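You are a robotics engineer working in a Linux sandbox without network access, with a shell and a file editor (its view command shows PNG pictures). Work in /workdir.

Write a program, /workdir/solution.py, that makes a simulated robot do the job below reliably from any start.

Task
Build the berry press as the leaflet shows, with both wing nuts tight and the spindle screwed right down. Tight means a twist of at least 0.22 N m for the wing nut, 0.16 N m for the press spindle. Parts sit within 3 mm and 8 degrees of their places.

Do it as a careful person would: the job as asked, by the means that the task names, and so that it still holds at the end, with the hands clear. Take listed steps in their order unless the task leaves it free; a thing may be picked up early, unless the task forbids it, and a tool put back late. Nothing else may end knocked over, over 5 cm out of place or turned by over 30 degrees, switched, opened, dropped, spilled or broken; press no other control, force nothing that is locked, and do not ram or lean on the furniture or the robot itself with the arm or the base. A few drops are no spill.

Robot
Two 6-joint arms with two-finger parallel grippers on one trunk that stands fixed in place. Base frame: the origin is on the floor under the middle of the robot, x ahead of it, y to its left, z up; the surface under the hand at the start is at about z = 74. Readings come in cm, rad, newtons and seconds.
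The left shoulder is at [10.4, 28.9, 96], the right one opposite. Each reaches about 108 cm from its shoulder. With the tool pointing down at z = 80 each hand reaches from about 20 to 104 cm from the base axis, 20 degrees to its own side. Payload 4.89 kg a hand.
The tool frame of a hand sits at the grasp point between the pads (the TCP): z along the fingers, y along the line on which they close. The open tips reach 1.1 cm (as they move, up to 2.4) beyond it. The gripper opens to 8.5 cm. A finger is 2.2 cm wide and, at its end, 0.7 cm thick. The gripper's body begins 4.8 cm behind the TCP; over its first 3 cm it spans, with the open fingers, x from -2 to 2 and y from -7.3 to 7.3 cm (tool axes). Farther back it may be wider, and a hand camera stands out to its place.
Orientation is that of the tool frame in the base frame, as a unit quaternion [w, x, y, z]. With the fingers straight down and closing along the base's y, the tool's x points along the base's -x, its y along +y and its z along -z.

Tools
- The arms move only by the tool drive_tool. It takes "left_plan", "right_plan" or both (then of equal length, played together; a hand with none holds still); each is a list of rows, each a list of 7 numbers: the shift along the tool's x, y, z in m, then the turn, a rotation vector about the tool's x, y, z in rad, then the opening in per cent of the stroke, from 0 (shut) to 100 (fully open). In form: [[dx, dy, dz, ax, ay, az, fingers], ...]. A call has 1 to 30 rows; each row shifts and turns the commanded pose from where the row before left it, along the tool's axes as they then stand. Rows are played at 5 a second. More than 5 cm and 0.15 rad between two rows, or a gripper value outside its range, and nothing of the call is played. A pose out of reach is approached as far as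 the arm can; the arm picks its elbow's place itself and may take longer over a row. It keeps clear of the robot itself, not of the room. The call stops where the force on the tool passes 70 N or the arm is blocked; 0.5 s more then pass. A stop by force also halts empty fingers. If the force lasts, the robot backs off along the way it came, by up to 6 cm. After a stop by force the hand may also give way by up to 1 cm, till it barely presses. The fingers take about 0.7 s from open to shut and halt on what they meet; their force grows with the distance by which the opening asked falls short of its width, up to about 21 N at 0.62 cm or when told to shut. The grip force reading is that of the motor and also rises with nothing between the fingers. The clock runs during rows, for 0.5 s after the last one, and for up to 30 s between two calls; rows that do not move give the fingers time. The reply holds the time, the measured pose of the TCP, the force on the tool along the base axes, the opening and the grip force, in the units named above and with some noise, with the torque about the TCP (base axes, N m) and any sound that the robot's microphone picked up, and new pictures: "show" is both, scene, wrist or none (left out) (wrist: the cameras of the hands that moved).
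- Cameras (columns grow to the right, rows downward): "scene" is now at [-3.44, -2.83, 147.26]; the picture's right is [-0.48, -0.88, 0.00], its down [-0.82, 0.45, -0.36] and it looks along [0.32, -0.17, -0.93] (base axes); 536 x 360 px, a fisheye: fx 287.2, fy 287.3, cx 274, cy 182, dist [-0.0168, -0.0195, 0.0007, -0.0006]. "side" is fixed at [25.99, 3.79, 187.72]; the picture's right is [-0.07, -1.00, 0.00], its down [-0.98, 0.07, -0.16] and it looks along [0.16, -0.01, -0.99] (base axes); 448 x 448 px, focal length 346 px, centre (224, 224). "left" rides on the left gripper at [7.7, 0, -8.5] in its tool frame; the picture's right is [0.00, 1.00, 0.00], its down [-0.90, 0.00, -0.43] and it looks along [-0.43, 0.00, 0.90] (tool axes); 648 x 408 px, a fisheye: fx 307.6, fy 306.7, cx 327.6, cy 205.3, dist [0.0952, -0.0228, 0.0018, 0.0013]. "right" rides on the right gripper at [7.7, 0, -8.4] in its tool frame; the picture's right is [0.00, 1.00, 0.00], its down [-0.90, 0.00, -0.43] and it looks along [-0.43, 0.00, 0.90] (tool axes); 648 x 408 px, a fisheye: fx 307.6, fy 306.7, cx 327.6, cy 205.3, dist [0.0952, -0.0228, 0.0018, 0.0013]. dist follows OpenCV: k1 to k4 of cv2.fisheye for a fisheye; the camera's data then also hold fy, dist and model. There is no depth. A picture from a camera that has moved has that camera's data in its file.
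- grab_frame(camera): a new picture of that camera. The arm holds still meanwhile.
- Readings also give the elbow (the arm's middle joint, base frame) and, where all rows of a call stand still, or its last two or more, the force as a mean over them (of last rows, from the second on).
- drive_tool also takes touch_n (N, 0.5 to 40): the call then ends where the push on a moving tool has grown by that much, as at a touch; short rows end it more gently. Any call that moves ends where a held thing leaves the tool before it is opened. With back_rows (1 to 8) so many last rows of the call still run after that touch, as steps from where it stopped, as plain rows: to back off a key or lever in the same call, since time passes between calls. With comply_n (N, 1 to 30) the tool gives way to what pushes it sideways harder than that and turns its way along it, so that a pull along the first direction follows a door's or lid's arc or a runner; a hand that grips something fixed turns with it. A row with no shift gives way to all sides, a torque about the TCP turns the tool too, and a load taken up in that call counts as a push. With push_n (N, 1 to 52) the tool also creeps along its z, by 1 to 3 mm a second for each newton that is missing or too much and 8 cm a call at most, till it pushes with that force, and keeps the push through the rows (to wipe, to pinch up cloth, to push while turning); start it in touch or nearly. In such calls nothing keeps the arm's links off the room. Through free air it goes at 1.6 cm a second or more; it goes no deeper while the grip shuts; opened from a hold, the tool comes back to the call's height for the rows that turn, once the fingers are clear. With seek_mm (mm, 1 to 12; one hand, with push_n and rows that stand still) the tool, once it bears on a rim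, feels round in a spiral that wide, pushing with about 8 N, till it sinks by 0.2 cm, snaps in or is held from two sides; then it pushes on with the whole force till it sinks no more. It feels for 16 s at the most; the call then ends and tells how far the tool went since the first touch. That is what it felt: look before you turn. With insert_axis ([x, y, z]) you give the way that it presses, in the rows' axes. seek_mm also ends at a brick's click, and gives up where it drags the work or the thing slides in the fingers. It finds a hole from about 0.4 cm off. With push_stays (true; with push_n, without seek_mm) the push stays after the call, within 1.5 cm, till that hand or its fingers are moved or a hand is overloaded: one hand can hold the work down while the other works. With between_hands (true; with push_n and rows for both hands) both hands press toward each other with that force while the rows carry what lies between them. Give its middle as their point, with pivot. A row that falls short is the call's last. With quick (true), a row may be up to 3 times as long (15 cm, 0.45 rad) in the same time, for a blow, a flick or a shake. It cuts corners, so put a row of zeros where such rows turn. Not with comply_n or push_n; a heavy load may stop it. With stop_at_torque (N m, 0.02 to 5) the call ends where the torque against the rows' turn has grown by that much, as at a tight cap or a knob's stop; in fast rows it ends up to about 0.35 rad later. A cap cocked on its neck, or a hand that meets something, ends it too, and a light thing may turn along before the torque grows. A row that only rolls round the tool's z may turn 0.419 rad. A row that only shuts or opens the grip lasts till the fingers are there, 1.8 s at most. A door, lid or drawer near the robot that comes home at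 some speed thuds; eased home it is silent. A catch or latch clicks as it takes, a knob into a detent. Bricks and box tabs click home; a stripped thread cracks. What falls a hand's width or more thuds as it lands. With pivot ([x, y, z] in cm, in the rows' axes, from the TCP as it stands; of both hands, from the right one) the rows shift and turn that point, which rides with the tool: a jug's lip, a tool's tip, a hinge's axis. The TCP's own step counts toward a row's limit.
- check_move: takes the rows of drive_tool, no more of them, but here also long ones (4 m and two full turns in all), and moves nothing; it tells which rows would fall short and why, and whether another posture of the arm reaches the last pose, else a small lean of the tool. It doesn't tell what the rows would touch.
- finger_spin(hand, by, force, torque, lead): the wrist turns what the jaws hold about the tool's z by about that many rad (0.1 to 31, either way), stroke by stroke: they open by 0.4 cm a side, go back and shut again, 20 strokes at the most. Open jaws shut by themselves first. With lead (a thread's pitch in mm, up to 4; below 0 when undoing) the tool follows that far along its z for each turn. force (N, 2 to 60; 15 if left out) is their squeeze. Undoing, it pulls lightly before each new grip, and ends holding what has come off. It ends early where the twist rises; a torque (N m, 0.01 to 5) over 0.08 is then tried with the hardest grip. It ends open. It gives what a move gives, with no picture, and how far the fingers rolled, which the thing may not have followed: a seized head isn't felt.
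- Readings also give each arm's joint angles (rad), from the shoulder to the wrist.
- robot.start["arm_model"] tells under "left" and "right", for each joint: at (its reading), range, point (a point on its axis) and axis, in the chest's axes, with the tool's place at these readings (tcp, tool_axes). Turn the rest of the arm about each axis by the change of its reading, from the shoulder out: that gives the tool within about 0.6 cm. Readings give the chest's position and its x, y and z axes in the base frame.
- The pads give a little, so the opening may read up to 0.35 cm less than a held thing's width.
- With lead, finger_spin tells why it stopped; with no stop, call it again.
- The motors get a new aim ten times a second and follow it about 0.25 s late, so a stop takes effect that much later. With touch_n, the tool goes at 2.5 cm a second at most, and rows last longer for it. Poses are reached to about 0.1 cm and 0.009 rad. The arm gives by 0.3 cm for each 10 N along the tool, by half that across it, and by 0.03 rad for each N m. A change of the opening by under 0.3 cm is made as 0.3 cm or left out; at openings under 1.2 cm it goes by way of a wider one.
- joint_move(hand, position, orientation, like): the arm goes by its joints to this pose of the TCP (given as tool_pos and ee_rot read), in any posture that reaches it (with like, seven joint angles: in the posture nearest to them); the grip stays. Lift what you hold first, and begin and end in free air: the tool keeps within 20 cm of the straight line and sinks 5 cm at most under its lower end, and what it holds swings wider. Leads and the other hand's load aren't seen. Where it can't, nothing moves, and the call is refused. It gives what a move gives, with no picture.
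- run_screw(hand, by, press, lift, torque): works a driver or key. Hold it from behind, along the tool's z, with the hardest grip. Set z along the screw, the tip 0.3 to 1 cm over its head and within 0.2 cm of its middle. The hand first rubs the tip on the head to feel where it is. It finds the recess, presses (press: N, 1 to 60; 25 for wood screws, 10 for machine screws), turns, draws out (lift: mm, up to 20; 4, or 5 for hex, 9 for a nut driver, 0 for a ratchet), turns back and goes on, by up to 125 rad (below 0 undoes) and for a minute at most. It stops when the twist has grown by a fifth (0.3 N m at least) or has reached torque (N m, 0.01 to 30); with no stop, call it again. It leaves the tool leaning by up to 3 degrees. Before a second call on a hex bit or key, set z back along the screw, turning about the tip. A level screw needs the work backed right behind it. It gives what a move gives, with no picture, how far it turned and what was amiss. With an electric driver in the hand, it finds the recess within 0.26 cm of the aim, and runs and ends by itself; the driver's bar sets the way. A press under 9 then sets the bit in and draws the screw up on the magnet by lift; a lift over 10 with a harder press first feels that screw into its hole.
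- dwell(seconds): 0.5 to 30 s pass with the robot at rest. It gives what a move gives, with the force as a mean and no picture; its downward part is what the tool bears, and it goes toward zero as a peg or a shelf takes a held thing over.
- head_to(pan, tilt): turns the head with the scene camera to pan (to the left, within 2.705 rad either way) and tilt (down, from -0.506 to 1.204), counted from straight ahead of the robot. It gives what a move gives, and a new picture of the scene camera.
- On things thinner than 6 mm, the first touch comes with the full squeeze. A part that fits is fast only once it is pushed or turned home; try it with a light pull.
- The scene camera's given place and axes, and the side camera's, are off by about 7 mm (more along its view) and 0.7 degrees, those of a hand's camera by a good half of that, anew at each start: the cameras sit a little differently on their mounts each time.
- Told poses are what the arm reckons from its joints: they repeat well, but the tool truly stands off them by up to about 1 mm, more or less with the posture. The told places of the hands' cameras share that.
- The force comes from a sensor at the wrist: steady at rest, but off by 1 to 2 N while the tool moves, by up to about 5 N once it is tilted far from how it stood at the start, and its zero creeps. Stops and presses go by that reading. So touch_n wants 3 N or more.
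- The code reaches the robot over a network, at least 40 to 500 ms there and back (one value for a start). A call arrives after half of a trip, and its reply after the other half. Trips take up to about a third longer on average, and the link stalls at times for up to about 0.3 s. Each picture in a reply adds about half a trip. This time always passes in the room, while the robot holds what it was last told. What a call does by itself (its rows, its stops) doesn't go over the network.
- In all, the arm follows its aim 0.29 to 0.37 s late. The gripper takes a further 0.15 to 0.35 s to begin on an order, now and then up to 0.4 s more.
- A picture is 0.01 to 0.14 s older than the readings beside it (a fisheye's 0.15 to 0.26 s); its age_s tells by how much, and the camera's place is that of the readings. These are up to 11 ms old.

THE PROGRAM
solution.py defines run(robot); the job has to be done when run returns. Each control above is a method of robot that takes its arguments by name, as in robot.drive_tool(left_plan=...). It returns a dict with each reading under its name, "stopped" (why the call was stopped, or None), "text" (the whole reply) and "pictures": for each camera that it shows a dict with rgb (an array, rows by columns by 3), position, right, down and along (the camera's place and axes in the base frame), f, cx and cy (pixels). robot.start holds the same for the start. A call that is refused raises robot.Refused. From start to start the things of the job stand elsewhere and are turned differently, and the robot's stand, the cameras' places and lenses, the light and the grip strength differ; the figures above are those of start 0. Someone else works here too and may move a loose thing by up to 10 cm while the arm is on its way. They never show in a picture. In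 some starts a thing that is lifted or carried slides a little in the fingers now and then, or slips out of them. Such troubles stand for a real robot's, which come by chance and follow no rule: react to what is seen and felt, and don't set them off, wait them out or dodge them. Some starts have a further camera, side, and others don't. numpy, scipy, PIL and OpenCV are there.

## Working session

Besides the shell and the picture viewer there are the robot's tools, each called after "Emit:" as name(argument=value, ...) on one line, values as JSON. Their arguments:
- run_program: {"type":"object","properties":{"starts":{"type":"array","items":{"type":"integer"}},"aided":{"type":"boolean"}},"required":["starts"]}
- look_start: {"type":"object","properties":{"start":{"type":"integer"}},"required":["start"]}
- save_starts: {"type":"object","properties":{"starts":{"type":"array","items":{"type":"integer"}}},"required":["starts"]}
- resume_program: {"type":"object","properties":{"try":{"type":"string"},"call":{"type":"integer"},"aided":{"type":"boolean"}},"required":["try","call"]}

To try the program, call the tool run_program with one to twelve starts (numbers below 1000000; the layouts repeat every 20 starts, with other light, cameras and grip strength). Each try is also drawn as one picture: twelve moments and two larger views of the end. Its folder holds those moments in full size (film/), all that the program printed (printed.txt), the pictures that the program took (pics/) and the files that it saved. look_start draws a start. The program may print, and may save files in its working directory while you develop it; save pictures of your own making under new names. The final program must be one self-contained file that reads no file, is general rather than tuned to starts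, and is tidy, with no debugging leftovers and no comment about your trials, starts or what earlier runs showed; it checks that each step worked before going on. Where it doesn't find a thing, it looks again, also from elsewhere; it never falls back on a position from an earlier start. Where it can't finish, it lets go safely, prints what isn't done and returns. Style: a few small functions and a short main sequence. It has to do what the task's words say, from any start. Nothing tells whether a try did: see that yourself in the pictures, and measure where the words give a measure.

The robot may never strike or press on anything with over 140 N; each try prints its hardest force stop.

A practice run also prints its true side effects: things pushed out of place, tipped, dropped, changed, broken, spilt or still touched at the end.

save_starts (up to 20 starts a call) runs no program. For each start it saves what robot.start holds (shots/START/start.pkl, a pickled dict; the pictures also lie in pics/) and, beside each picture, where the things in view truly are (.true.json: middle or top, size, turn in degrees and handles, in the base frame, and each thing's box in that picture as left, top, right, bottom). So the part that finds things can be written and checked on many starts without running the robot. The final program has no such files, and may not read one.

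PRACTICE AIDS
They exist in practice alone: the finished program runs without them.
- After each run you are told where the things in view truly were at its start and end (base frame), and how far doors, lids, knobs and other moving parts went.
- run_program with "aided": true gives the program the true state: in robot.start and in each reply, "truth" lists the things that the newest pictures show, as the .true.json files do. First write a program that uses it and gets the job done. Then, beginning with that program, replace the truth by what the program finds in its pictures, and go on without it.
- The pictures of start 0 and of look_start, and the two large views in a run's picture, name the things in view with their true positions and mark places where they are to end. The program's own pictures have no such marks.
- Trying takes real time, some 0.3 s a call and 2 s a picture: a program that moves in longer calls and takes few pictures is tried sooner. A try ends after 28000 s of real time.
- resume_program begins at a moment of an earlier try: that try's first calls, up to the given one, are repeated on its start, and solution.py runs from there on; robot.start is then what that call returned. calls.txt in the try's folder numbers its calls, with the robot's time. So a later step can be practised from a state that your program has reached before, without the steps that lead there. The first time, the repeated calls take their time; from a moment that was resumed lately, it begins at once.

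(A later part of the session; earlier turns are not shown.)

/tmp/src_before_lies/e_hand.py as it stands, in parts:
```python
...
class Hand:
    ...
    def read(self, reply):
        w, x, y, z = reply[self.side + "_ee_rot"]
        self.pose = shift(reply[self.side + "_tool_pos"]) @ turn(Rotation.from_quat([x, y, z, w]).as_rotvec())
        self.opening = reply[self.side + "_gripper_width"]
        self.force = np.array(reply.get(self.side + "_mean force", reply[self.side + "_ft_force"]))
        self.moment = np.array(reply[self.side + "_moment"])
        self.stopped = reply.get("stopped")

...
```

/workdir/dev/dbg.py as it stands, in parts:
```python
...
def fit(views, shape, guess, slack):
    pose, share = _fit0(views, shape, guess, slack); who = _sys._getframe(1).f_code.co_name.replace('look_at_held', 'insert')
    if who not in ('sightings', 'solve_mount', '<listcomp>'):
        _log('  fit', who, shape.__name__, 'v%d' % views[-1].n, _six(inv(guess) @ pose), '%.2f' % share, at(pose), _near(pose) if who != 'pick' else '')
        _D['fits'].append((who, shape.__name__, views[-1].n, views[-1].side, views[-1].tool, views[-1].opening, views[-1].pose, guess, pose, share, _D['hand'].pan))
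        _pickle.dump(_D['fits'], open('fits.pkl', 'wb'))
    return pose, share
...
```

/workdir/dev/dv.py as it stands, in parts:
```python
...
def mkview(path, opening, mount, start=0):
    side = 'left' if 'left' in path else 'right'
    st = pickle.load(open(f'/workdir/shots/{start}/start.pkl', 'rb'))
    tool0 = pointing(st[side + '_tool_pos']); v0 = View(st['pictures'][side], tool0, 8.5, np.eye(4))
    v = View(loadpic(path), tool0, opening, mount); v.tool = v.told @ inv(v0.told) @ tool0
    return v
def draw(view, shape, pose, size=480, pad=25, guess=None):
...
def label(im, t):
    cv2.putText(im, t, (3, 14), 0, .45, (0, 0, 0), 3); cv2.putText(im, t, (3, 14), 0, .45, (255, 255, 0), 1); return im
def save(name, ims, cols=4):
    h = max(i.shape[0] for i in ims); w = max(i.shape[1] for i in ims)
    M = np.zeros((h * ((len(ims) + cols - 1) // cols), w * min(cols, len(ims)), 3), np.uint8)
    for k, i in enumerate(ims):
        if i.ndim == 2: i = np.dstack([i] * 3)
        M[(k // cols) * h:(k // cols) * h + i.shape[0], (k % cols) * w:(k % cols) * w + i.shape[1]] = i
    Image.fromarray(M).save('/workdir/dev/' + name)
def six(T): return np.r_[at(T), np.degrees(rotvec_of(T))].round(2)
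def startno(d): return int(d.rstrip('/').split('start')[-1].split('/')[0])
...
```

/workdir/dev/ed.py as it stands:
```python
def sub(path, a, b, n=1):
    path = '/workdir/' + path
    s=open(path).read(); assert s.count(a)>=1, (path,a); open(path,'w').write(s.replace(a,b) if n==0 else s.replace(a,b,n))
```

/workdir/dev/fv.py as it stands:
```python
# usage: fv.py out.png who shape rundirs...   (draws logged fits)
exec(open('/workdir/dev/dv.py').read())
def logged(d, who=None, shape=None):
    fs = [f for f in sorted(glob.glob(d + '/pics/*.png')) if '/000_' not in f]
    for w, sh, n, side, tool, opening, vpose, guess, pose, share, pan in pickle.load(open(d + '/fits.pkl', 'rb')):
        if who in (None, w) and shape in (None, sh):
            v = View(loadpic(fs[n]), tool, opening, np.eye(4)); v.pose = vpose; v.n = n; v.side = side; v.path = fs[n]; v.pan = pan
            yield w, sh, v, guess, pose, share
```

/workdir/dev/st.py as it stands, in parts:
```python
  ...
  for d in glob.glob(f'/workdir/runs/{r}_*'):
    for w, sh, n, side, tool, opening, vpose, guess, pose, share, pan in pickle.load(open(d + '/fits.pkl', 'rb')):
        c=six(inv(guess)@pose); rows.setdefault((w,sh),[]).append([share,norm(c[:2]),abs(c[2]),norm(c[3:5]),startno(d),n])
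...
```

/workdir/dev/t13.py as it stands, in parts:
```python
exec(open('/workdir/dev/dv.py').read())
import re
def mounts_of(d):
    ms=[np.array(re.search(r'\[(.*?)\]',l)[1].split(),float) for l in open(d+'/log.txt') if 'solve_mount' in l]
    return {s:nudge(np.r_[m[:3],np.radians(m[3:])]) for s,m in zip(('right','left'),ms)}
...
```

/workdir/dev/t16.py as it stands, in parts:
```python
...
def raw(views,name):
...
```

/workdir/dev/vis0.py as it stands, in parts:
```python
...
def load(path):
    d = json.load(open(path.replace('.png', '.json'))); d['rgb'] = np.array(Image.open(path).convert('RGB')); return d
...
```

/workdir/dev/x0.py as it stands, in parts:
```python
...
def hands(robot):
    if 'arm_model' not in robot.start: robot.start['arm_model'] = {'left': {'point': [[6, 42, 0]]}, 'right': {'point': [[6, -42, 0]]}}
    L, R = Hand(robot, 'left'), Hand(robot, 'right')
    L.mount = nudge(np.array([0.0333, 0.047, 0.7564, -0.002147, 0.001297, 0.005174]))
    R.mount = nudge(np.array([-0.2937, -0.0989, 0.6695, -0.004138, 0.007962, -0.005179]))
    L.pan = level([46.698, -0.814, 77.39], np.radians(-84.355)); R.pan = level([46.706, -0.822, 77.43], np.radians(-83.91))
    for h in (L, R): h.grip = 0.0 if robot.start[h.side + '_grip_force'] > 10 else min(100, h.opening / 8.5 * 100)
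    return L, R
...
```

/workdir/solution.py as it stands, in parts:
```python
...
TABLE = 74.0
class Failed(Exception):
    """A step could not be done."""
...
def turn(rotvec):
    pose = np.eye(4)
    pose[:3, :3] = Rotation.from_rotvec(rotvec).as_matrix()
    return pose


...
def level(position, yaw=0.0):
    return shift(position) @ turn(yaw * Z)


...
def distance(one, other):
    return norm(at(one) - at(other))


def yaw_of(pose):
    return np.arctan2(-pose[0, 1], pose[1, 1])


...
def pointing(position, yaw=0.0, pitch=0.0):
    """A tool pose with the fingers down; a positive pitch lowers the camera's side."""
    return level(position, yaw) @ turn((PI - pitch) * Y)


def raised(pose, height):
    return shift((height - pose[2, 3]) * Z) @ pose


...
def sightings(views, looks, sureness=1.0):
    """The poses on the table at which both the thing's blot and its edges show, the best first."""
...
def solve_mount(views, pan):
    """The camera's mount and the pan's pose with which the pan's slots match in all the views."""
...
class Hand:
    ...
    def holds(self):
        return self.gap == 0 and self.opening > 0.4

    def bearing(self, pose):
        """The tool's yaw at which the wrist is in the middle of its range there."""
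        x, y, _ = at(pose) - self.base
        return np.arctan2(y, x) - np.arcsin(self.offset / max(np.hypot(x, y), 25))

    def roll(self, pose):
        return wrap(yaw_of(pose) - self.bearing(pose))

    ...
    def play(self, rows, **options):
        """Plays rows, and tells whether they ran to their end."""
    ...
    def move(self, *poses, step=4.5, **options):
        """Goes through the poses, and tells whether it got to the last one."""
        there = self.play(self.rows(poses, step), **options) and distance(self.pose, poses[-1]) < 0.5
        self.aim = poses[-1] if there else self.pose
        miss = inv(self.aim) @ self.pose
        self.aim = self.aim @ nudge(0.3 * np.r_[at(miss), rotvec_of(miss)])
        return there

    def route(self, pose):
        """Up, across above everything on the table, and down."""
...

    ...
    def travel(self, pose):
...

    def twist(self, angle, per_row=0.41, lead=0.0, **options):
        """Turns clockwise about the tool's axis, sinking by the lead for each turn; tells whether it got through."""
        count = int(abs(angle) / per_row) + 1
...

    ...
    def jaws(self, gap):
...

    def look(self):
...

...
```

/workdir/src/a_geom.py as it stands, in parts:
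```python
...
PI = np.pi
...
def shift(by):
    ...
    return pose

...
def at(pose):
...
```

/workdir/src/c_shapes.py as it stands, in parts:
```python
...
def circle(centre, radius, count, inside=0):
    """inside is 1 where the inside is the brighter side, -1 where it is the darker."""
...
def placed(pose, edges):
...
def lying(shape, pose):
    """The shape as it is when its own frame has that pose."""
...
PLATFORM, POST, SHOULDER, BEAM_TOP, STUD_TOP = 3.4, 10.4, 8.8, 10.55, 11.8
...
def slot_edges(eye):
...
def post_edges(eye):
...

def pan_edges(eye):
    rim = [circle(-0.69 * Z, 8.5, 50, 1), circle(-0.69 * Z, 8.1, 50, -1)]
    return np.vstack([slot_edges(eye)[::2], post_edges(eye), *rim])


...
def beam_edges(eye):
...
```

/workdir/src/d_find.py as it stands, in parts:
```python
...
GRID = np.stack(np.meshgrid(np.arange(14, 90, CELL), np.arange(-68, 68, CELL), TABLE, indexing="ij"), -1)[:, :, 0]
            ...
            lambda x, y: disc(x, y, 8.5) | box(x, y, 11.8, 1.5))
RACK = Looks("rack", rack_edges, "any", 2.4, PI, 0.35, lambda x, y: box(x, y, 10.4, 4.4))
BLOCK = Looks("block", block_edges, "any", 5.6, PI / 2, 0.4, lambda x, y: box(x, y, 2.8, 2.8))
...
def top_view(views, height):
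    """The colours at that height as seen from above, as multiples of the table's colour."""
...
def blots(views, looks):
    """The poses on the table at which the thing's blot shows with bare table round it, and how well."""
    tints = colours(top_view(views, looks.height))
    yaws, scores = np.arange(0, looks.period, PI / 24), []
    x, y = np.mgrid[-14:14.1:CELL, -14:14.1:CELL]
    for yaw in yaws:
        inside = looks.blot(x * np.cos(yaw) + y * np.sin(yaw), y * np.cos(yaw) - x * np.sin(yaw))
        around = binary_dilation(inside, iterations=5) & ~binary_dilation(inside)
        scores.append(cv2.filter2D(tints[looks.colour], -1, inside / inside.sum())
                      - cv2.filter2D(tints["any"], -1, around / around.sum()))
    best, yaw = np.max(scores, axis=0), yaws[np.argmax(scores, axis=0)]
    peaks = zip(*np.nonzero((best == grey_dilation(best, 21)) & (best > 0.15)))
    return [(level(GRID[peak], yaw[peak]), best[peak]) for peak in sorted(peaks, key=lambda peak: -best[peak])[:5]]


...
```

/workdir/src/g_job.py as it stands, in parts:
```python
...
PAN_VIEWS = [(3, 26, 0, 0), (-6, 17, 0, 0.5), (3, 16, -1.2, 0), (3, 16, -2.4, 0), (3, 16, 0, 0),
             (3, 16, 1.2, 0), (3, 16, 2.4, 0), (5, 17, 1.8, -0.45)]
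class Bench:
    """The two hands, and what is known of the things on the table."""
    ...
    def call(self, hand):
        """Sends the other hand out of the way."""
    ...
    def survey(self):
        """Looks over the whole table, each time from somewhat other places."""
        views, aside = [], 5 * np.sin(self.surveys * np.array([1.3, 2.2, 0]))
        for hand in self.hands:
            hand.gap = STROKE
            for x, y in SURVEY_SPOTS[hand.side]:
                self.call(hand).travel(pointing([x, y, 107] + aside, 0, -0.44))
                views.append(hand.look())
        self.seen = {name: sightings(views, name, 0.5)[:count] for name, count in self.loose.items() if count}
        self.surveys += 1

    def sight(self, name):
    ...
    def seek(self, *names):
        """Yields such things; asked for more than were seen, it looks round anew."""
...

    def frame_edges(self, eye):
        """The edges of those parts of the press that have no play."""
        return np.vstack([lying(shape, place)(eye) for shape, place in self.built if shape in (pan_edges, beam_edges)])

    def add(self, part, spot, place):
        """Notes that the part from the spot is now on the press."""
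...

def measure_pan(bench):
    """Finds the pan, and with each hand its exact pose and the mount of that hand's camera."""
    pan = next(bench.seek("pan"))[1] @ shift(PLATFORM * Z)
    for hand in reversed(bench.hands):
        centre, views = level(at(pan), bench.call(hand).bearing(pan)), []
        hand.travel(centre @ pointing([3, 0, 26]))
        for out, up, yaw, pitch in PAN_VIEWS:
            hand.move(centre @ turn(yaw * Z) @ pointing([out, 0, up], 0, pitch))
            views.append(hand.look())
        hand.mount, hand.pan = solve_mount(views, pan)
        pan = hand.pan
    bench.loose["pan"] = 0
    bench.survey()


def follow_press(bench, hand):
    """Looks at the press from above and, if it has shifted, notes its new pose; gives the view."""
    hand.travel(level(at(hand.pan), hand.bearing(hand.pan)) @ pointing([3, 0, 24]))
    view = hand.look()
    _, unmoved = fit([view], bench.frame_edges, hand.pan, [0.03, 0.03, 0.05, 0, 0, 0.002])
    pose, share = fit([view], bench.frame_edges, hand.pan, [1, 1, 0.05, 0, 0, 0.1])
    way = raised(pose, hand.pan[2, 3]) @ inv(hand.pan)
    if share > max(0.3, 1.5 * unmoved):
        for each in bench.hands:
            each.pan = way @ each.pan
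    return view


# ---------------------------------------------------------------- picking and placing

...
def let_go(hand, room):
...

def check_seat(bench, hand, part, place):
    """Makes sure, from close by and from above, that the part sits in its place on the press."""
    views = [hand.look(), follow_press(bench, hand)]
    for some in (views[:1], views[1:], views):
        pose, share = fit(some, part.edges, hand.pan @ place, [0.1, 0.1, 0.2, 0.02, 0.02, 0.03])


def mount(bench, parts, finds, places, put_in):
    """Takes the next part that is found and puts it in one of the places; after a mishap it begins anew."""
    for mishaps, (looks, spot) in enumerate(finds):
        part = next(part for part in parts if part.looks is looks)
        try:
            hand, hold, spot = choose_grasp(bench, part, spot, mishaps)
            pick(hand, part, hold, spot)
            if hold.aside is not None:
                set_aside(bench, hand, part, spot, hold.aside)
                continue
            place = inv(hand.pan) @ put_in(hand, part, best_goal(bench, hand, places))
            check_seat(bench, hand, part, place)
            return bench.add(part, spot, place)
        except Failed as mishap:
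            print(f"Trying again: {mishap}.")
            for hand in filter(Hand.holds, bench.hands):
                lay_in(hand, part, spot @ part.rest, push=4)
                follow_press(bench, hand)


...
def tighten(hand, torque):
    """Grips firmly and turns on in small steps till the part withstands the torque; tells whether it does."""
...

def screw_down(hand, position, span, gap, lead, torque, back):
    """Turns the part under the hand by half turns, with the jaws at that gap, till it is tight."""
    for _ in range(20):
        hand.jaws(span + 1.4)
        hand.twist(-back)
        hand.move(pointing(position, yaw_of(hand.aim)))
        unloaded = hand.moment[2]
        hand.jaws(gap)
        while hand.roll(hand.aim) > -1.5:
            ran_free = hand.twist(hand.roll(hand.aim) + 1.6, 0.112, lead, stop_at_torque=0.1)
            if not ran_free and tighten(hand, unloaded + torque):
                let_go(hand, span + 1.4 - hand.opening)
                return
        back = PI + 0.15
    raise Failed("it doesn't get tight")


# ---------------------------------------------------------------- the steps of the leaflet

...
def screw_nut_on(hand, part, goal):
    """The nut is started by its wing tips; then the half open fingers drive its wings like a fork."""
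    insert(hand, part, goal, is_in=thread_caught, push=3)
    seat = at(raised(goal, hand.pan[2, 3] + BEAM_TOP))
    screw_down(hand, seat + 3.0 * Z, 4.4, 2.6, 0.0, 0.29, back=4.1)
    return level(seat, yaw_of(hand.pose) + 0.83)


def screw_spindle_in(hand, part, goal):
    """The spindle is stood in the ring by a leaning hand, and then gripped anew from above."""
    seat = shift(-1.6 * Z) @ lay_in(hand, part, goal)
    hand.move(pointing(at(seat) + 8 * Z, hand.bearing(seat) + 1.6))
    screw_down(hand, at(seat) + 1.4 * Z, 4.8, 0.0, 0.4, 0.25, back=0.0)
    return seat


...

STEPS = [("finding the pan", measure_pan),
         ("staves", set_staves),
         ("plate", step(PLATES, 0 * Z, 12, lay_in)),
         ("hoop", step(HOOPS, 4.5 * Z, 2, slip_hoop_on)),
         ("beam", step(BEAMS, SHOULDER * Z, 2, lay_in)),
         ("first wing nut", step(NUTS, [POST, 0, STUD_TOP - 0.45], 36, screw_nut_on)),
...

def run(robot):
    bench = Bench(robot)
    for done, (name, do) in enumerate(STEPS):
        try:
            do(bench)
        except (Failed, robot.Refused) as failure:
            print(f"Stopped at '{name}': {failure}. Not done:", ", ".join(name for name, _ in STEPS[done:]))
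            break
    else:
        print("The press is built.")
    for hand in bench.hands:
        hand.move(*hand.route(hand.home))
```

View /workdir/dev/o.png

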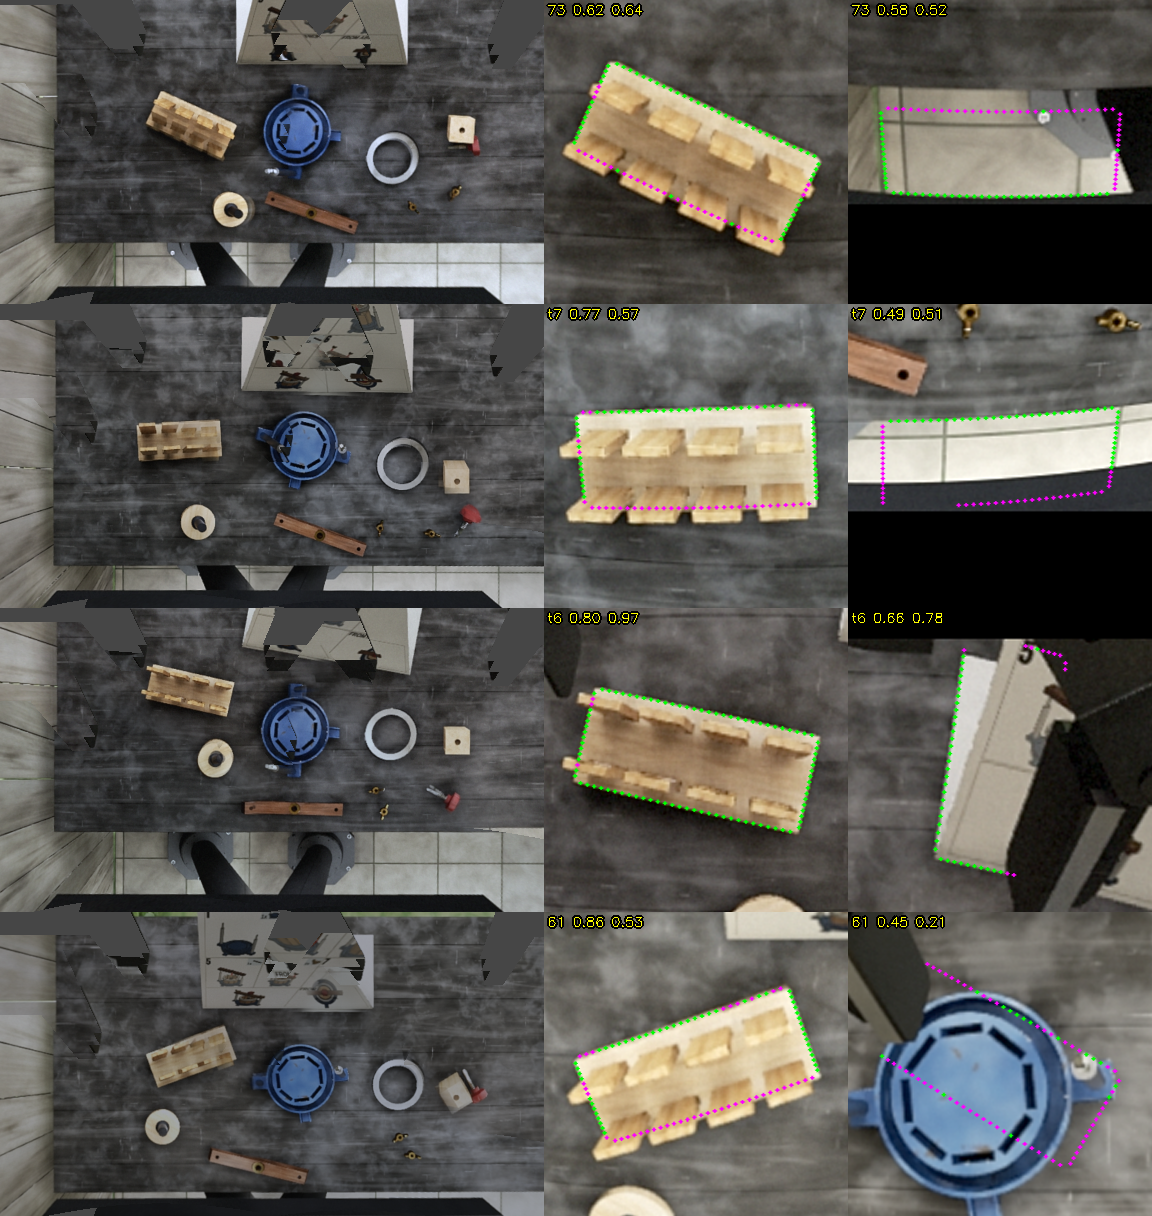

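```bash
cd /workdir && cat > dev/t18.py <<'E'
__name__='x'
exec(open('/workdir/dev/t13.py').read())
S=pickle.load(open('dev/seen.pkl','rb'))
BL={1:(45,-46),2:(42,-41)}
rows=[]
for d in sorted(glob.glob('runs/01[3579]_*')+glob.glob('runs/022_*')):
    try: m=mounts_of(d); assert len(m)==2
    except Exception: m={'left':np.eye(4),'right':np.eye(4)}
    fs = [f for f in sorted(glob.glob(d + '/pics/*.png')) if '/000_' not in f][:4]; L=startno(d)%20
    V=[mkview(f,8.5,m['left' if 'left' in f else 'right'],L) for f in fs]; seen,pan=S[L]
    def col(t,p,r):
        k=norm(GRID[...,:2]-p,axis=-1)<r; c=t[k]; return [np.median(np.log(c[:,0]/c[:,2])),np.median(c.max(1))]
    t=top_view(V,2.4)
    rows.append([startno(d)]+col(t,at(seen['rack'][0][1])[:2],4)+col(top_view(V,5.6),BL.get(L,at(seen['block'][0][1])[:2]),2.5)+col(t,at(pan)[:2]+[24,8],4)+col(t,[20,35],2))
R=np.array(rows); print(len(R)); print(np.percentile(R[:,1:],[0,5,25,50,75,95,100],axis=0).round(2))
print(R[np.argsort(R[:,3])[:6]].round(2)); print(R[np.argsort(R[:,1])[:4]].round(2))
E
python dev/t18.py
```

```text
50
[[ 0.32  1.17 -0.1   1.   -0.03  0.7  -0.01  0.54]
 [ 0.41  1.6   0.03  2.26  0.01  0.8   0.01  0.57]
 [ 0.49  1.76  0.07  2.54  0.07  1.14  0.06  0.75]
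 [ 0.53  1.85  0.12  2.83  0.09  1.72  0.07  1.48]
 [ 0.56  1.91  0.14  2.99  0.11  1.91  0.1   1.73]
 [ 0.59  2.03  0.17  3.2   0.15  2.13  0.14  2.03]
 [ 0.63  2.05  0.21  3.24  0.17  2.33  0.19  2.52]]
[[21.    0.32  1.84 -0.1   2.35  0.07  1.68  0.03  0.57]
 [66.    0.45  1.56  0.02  2.34  0.13  1.54  0.14  1.13]
 [26.    0.63  1.17  0.02  3.24  0.09  1.9   0.07  1.41]
 [25.    0.45  1.9   0.03  2.7   0.07  1.62  0.15  1.05]
 [35.    0.53  1.66  0.04  2.46  0.07  1.92  0.04  1.89]
 [61.    0.39  1.84  0.04  2.18  0.07  1.64  0.05  0.62]]
[[21.    0.32  1.84 -0.1   2.35  0.07  1.68  0.03  0.57]
 [61.    0.39  1.84  0.04  2.18  0.07  1.64  0.05  0.62]
 [29.    0.4   1.81  0.06  1.    0.04  1.82  0.11  1.48]
 [56.    0.41  1.84  0.08  2.15  0.06  1.02  0.11  1.44]]
```

```bash
cd /workdir && python - <<'E'
exec(open('dev/ed.py').read())
sub('src/d_find.py','rack_edges, "any"','rack_edges, "wood"')
sub('src/d_find.py','-best[peak])[:5]]','-best[peak])[:12]]')
E
cat > dev/t18.py <<'E'
__name__='x'
exec(open('/workdir/dev/t16.py').read().split('def job')[0])
def job(d):
    try: m=mounts_of(d); assert len(m)==2
    except Exception: return d
    fs = [f for f in sorted(glob.glob(d + '/pics/*.png')) if '/000_' not in f][:4]; L=startno(d)%20
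    V=[mkview(f,8.5,m['left' if 'left' in f else 'right'],L) for f in fs]; s=d[-2:]
    for name in ('block','rack','pan'):
        R=raw(V,name); s+=' | '+'/'.join('%.1f'%o[0] for o in R[:2])+'@%.0f,%.0f'%tuple(at(R[0][2])[:2])
    return s
from multiprocessing import Pool
R=Pool(2).map(job,sorted(glob.glob('runs/01[579]_*')+glob.glob('runs/022_*')))
for k in range(0,len(R),2): print('      '.join(R[k:k+2]))
E
time python dev/t18.py
```

```text
runs/015_start30      runs/015_start31
runs/015_start32      runs/015_start33
runs/015_start34      runs/015_start35
runs/015_start36      runs/015_start37
runs/015_start38      runs/015_start39
runs/015_start41      runs/015_start49
t0 | 2.0/0.5@42,-36 | 1.1/0.4@50,32 | 1.9@47,-1      t1 | 1.4/0.6@45,-46 | 1.2/0.2@54,20 | 2.2@48,-7
t2 | 1.5/0.6@42,-41 | 2.2/0.2@44,26 | 2.0@47,-2      t3 | 1.8/1.0@47,-46 | 1.2/0.5@55,24 | 2.2@48,-10
t4 | 2.4/0.5@52,-46 | 1.9/0.4@64,22 | 2.5@57,-6      t5 | 2.0/0.8@47,-46 | 1.1/0.5@53,21 | 2.1@53,-9
t6 | 2.3/0.5@57,-46 | 1.9/0.2@69,20 | 2.5@59,-6      t7 | 1.9/0.9@47,-46 | 1.3/0.4@56,23 | 2.2@54,-8
t8 | 1.6/0.6@42,-46 | 1.1/0.3@53,23 | 1.9@44,-7      t9 | 2.2/0.8@55,-48 | 2.0/0.3@57,17 | 1.4@49,-9
50 | 2.3/0.6@62,-41 | 1.4/0.2@68,24 | 2.1@67,-2      51 | 1.3/0.9@47,-36 | 1.2/0.3@54,31 | 2.2@49,4
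52 | 1.9/0.8@52,-36 | 1.1/0.4@62,30 | 2.4@56,1      53 | 2.0/0.5@58,-47 | 1.2/0.4@59,20 | 2.4@57,-6
54 | 1.6/0.5@42,-46 | 1.0/0.4@52,21 | 2.1@43,-7      55 | 1.4/0.8@47,-36 | 0.9/0.3@54,32 | 2.3@53,1
56 | 1.7/0.9@57,-38 | 0.9/0.4@52,29 | 2.2@46,4      57 | 1.5/0.6@42,-41 | 1.9/0.3@48,24 | 1.9@46,-5
58 | 2.3/0.6@52,-46 | 1.9/0.4@66,21 | 2.2@58,-8      59 | 2.0/0.5@52,-46 | 1.1/0.1@55,22 | 2.4@54,-14
60 | 2.1/0.5@42,-36 | 1.2/0.4@50,32 | 1.9@47,-1      61 | 1.4/0.6@45,-46 | 1.6/0.3@54,20 | 2.3@48,-8
62 | 1.5/0.9@42,-41 | 2.2/0.2@44,26 | 1.9@47,-2      63 | 1.7/0.9@47,-46 | 1.3/0.4@55,23 | 2.2@48,-10
66 | 2.4/0.5@57,-46 | 1.5/0.4@69,20 | 2.4@59,-6      68 | 1.6/0.6@42,-46 | 1.1/0.3@53,23 | 1.9@44,-7
69 | 1.9/0.9@55,-48 | 2.0/0.4@57,17 | 1.5@49,-9      73 | 1.9/0.6@58,-47 | 1.2/0.4@59,20 | 2.3@57,-6
real	0m58.849s
user	1m53.617s
sys	0m1.251s
```

```bash
cd /workdir && grep -h sightings runs/019_start50/log.txt | sed -n '9,40p' | cut -c1-110; cat > dev/t18.py <<'E'
__name__='x'
exec(open('/workdir/dev/t16.py').read().split('def job')[0])
def job(d):
    m=mounts_of(d)
    fs = [f for f in sorted(glob.glob(d + '/pics/*.png')) if '/000_' not in f][25:26]; L=startno(d)%20
    V=[mkview(f,8.5,m['left' if 'left' in f else 'right'],L) for f in fs]
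    return d[-2:]+':%.1f'%raw(V,'rack')[0][0]
from multiprocessing import Pool
print(*Pool(2).map(job,sorted(glob.glob('runs/01[79]_*')+glob.glob('runs/022_*'))))
E
python dev/t18.py
```

```text
  30.8 sightings #15 PAN v4 [[67.9, -1.8, 98.0]]
 113.2 sightings #59 PAN v24 [[67.5, -1.7, 7.8]]
 113.2 sightings #59 RACK v24 [[68.1, 24.0, 92.0], [22.8, 27.8, 90.0], [22.8, -24.1, 90.2], [22.8, 29.9, 89.9]
 113.2 sightings #59 PLATE v24 [[49.0, 18.5, -0.0]]
 113.2 sightings #59 HOOP v24 [[64.6, -26.6, 0.0]]
 113.2 sightings #59 BEAM v24 [[47.7, -1.1, 97.2]]
 113.2 sightings #59 NUT v24 [[51.3, -30.7, 123.2], [45.1, -31.1, 66.2], [36.5, 40.8, -0.1], [83.9, -21.5, 117
 113.2 sightings #59 SPINDLE v24 [[60.6, -51.4, -17.9]]
 113.2 sightings #59 BLOCK v24 [[62.1, -41.1, -0.2], [79.3, -66.5, 0.7], [74.7, -66.5, -0.3]]
 128.4 sightings #64 RACK v25 [[68.1, 24.1, 92.0]]
 402.1 sightings #220 PLATE v66 [[48.9, 18.6, -0.0]]
 440.9 sightings #241 HOOP v71 [[64.6, -26.6, 0.0]]
 466.9 sightings #254 PAN v76 []
 466.9 sightings #254 RACK v76 [[68.2, 24.0, 92.0], [74.2, 62.4, 0.6], [22.7, 24.2, 90.1], [80.8, 68.2, 80.1]]
 466.9 sightings #254 HOOP v76 [[59.7, -29.7, 0.0]]
 466.9 sightings #254 BEAM v76 [[47.7, -1.0, 97.4]]
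 466.9 sightings #254 NUT v76 [[51.3, -30.6, 122.7], [45.2, -31.0, 56.6], [32.3, 35.2, 0.4], [36.4, 35.2, -1.5
 466.9 sightings #254 SPINDLE v76 [[60.6, -51.3, -17.0]]
 466.9 sightings #254 BLOCK v76 [[62.1, -41.1, -0.1]]
 478.2 sightings #258 HOOP v77 [[59.7, -29.6, 0.0]]
 511.4 sightings #279 BEAM v83 [[47.7, -1.1, 97.3]]
 547.7 sightings #299 NUT v88 [[51.3, -30.6, 123.9], [45.2, -31.0, 62.7]]
 831.0 sightings #427 NUT v93 [[45.2, -31.0, 63.6]]
1074.7 sightings #527 SPINDLE v98 [[60.6, -51.2, -17.6]]
t0:1.6 t1:1.9 t2:1.8 t3:1.7 t4:1.3 t5:1.1 t6:1.4 t7:1.6 t8:1.8 t9:2.0 50:1.1 51:1.8 52:1.4 53:1.8 54:1.7 55:1.8 56:1.2 57:1.7 58:1.6 59:1.6 60:1.5 61:1.5 62:1.5 63:1.9 66:1.2 68:1.8 69:2.0 73:1.2
```

```bash
cd /workdir && python - <<'E'
exec(open('dev/ed.py').read())
sub('src/d_find.py','rack_edges, "wood", 2.4, PI, 0.35','rack_edges, "wood", 2.4, PI, 0.2')
exec(open('dev/dv.py').read())
from collections import defaultdict
S=defaultdict(list); F=[]
for d in sorted(glob.glob('runs/022_*')):
    L=pickle.load(open(d+'/fits.pkl','rb')); C=[f for f in L if f[0]=='check_seat']
    for k,f in enumerate(C):
        e=six(inv(f[7])@f[8]); S[f[1],k%3].append([f[9],norm(e[:2]),abs(e[2]),norm(e[3:5])])
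    P=[f for f in L if f[0]=='follow_press']
    for a,b in zip(P[::2],P[1::2]): F.append([startno(d),a[2],a[9],b[9],*six(inv(b[7])@b[8])[[0,1,5]]])
for k,v in sorted(S.items()):
    v=np.array(v); print(k,len(v),'share',np.percentile(v[:,0],[0,10,50]).round(2),'max',v[:,1:].max(0).round(2))
F=np.array(F); print(len(F),'unmoved',np.percentile(F[:,2],[0,5,25,50,100]),'free',np.percentile(F[:,3],[0,5,25,50,100]))
print(F[np.argsort(-F[:,3]/F[:,2])[:10]].round(2)); print(np.percentile(abs(F[:,4:]),[50,90,99,100],axis=0))
E
```

```text
('beam_edges', 0) 6 share [0.48 0.53 0.67] max [0.09 0.29 1.34]
('beam_edges', 1) 6 share [0.51 0.6  0.74] max [0.11 0.21 1.47]
('beam_edges', 2) 6 share [0.48 0.55 0.7 ] max [0.11 0.17 1.05]
('hoop_edges', 0) 8 share [0.93 0.93 0.97] max [0.19 0.1  0.24]
('hoop_edges', 1) 8 share [0.92 0.93 0.95] max [0.19 0.05 0.59]
('hoop_edges', 2) 8 share [0.89 0.93 0.95] max [0.19 0.08 0.44]
('nut_edges', 0) 7 share [0.72 0.72 0.8 ] max [0.06 0.27 1.6 ]
('nut_edges', 1) 7 share [0.44 0.46 0.78] max [0.09 0.17 1.28]
('nut_edges', 2) 7 share [0.71 0.72 0.8 ] max [0.1  0.41 1.82]
('plate_edges', 0) 8 share [0.7  0.7  0.72] max [0.11 0.06 0.78]
('plate_edges', 1) 8 share [0.87 0.89 0.91] max [0.11 0.22 1.64]
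('plate_edges', 2) 8 share [0.79 0.8  0.81] max [0.11 0.06 0.85]
('spindle_edges', 0) 1 share [0.38 0.38 0.38] max [0.06 0.19 2.94]
('spindle_edges', 1) 1 share [0.62 0.62 0.62] max [0.05 0.1  1.22]
('spindle_edges', 2) 1 share [0.5 0.5 0.5] max [0.04 0.12 3.09]
('stave_edges', 0) 64 share [0.34 0.46 0.6 ] max [0.14 0.19 3.84]
('stave_edges', 1) 64 share [0.57 0.6  0.73] max [0.17 0.45 4.77]
('stave_edges', 2) 64 share [0.45 0.56 0.66] max [0.17 0.22 4.71]
94 unmoved [0.211 0.289 0.557 0.656 0.905] free [0.224 0.287 0.557 0.654 0.905]
[[ 62.   118.     0.22   0.24   0.02   0.02  -0.56]
 [ 73.   108.     0.21   0.22  -0.     0.01   2.91]
 [ 73.   118.     0.29   0.31   0.05   0.07   0.14]
 [ 60.   124.     0.39   0.4    0.07   0.02   0.02]
 [ 63.    94.     0.4    0.41  -0.03  -0.05   0.07]
 [ 61.   146.     0.36   0.37   0.02  -0.04  -0.21]
 [ 69.   102.     0.47   0.48   0.04   0.01   0.02]
 [ 60.   130.     0.38   0.38   0.04   0.04   0.06]
 [ 69.    60.     0.61   0.62  -0.03   0.06  -0.12]
 [ 66.   100.     0.44   0.44  -0.04  -0.02   0.05]]
[[0.01  0.02  0.04 ]
 [0.03  0.04  0.1  ]
 [0.061 0.07  3.001]
 [0.07  0.07  4.21 ]]
```

```bash
cd /workdir && cat > dev/t17.py <<'E'
exec(open('/workdir/dev/fv.py').read())
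ims=[]
for s,n in ((62,118),(73,108),(60,124),(61,146),(69,60),(66,100)):
    L=[l for l in logged(f'runs/022_start{s}','follow_press') if l[2].n==n]; w,sh,v,g,p,share=L[0]
    shape=(lambda eye: np.vstack([pan_edges(eye),lying(beam_edges,shift(SHOULDER*Z))(eye)])) if n>70 else pan_edges
    ims.append(label(draw(v,shape,p,450,15),'%d %d %.2f'%(s,n,share)))
save('o.png',ims,3)
E
python dev/t17.py
```

```text
(no output)
```

View /workdir/dev/o.png

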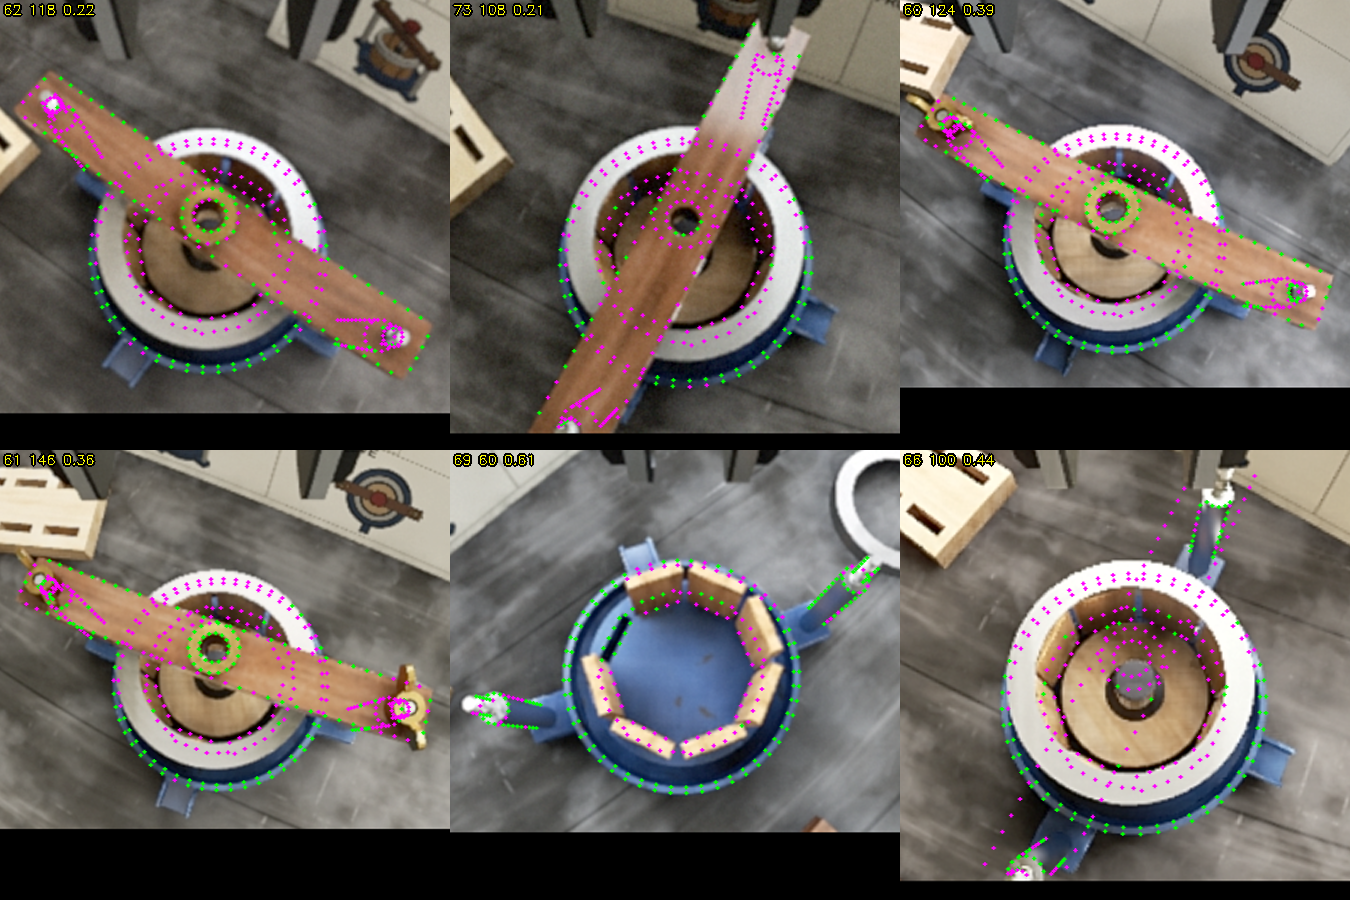

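```bash
cd /workdir && python - <<'E'
exec(open('dev/ed.py').read())
sub('src/c_shapes.py','''def pan_edges(eye):
    rim = [circle(-0.69 * Z, 8.5, 50, 1), circle(-0.69 * Z, 8.1, 50, -1)]
    return np.vstack([slot_edges(eye)[::2], post_edges(eye), *rim])
''','''def rim_edges(eye):
    return np.vstack([circle(-0.69 * Z, 8.5, 50, 1), circle(-0.69 * Z, 8.1, 50, -1)])


def pan_edges(eye):
    return np.vstack([slot_edges(eye)[::2], post_edges(eye), rim_edges(eye)])


def frame_edges(eye):
    """The pan with the beam on its posts."""
    return np.vstack([rim_edges(eye), placed(shift(SHOULDER * Z), beam_edges(eye))])
''')
G='src/g_job.py'
sub(G,'''    def frame_edges(self, eye):
        """The edges of those parts of the press that have no play."""
        return np.vstack([lying(shape, place)(eye) for shape, place in self.built if shape in (pan_edges, beam_edges)])

''','')
sub(G,'''        self.seen = {name: sightings(views, name, 0.5)[:count] for name, count in self.loose.items() if count}
        self.surveys += 1
''','''        self.seen = {name: [find for find in sightings(views, name, 0.5) if not self.behind_pan(find[1])][:count]
                     for name, count in self.loose.items() if count}
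        self.surveys += 1

    def behind_pan(self, pose):
        """The leaflet stands there, and its drawings look like parts."""
        ahead, aside, _ = at(pose) - at(pose if self.loose["pan"] else self.hands[0].pan)
        return ahead > 18 and abs(aside) < 38
''')
s=open(G).read()
a=s.index('def measure_pan'); b=s.index('# ---------------------------------------------------------------- picking')
s=s[:a]+'''def measure_pan(hand, pan):
    """Finds the pan's exact pose as this hand reckons it, and the mount of the hand's camera."""
    centre, views = level(at(pan), hand.bearing(pan)), []
    hand.travel(centre @ pointing([3, 0, 26]))
    for out, up, yaw, pitch in PAN_VIEWS:
        hand.move(centre @ turn(yaw * Z) @ pointing([out, 0, up], 0, pitch))
        views.append(hand.look())
    hand.mount, hand.pan = solve_mount(views, pan)


def find_pan(bench):
    left, right = bench.hands
    for _, spot in bench.seek("pan"):
        try:
            measure_pan(bench.call(right), spot @ shift(PLATFORM * Z))
            measure_pan(bench.call(left), right.pan)
            break
        except Failed as mishap:
            print(f"Trying again: {mishap}.")
    bench.loose["pan"] = 0
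    bench.survey()


def follow_press(bench, hand):
    """Looks at the press from above and, if it has shifted, notes its new pose; gives the view."""
    hand.travel(level(at(hand.pan), hand.bearing(hand.pan)) @ pointing([3, 0, 24]))
    view = hand.look()
    (_, unmoved), (pose, share) = (
        max((fit([view], shape, hand.pan, slack) for shape in (pan_edges, frame_edges)), key=lambda found: found[1])
        for slack in ([0.03, 0.03, 0.05, 0, 0, 0.002], [1, 1, 0.05, 0, 0, 0.1]))
    way = raised(pose, hand.pan[2, 3]) @ inv(hand.pan)
    if share > max(0.35, unmoved + 0.1):
        for each in bench.hands:
            each.pan = way @ each.pan
    return view


'''+s[b:]
a=s.index('def check_seat'); b=s.index('def mount(')
s=s[:a]+'''def check_seat(bench, hand, part, place):
    """Makes sure, from close by or else from above, that the part sits in its place on the press."""
    for view in (hand.look(), follow_press(bench, hand)):
        pose, share = fit([view], part.edges, hand.pan @ place, [0.1, 0.1, 0.2, 0.02, 0.02, 0.03])
        if share > 0.35 and distance(pose, hand.pan @ place) < 0.5:
            return
    raise Failed(f"the {part.looks.name} doesn't sit in its place")


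'''+s[b:]
a=s.index('def screw_down'); b=s.index('# ---------------------------------------------------------------- the steps')
s=s[:a]+'''def screw_stroke(hand, gap, lead, torque):
    """Turns the part, with the jaws at that gap, as far as the wrist goes; tells whether it got tight."""
    unloaded = hand.moment[2]
    hand.jaws(gap)
    while hand.roll(hand.aim) > -1.5:
        ran_free = hand.twist(hand.roll(hand.aim) + 1.6, 0.112, lead, stop_at_torque=0.1)
        if not ran_free and tighten(hand, unloaded + torque):
            return True
    return False


def screw_down(hand, position, span, back, **stroke):
    """Turns the part under the hand, half a turn at a time, till it is tight."""
    for _ in range(20):
        hand.jaws(span + 1.4)
        hand.twist(-back)
        hand.move(pointing(position, yaw_of(hand.aim)))
        tight, back = screw_stroke(hand, **stroke), PI + 0.15
        if tight:
            break
    let_go(hand, span + 1.4 - hand.opening)
    if not tight:
        raise Failed("it doesn't get tight")


'''+s[b:]
s=s.replace('screw_down(hand, seat + 3.0 * Z, 4.4, 2.6, 0.0, 0.29, back=4.1)','screw_down(hand, seat + 3.0 * Z, span=4.4, back=4.1, gap=2.6, lead=0.0, torque=0.29)')
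s=s.replace('screw_down(hand, at(seat) + 1.4 * Z, 4.8, 0.0, 0.4, 0.25, back=0.0)','screw_down(hand, at(seat) + 1.4 * Z, span=4.8, back=0.0, gap=0.0, lead=0.4, torque=0.25)')
s=s.replace('("finding the pan", measure_pan)','("finding the pan", find_pan)')
a=s.index('def run(robot)')
s=s[:a]+'''def withdraw(hand):
    """Sets down whatever the hand still holds, and moves it clear."""
    if hand.holds():
        hand.move(raised(hand.aim, TABLE + 2), step=0.5, touch_n=4)
        let_go(hand, 1.2)
    hand.move(*hand.route(hand.home))


def run(robot):
    bench = Bench(robot)
    for done, (name, do) in enumerate(STEPS):
        try:
            do(bench)
        except (Failed, robot.Refused) as failure:
            print(f"Stopped at '{name}': {failure}. Not done:", ", ".join(name for name, _ in STEPS[done:]))
            break
    else:
        print("The press is built.")
    for hand in bench.hands:
        withdraw(hand)
'''
open(G,'w').write(s)
sub('dev/dbg.py',"'solve_mount', '<listcomp>'):","'solve_mount', '<listcomp>'):\n        who = who.replace('<genexpr>', 'follow_press')")
E
cat src/*.py dev/dbg.py > solution.py && python -c "
import ast;ast.parse(open('solution.py').read())" && awk 'length>120' solution.py | grep -v '_log\|_D\|_wrap\|extra' | head
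```

```text
           "pale": (rgb.max(-1) - 1.4) / 2, "brass": 1.3 * yellow - 0.12, "red": red - 2 * np.maximum(yellow - 0.1, 0) - 0.15}
        return [rack @ place @ way for _, rack in bench.seen["rack"] for place in RACK_PLACES for way in around(0 * Z, 2)]
    pose, share = _fit0(views, shape, guess, slack); who = _sys._getframe(1).f_code.co_name.replace('look_at_held', 'insert')
```

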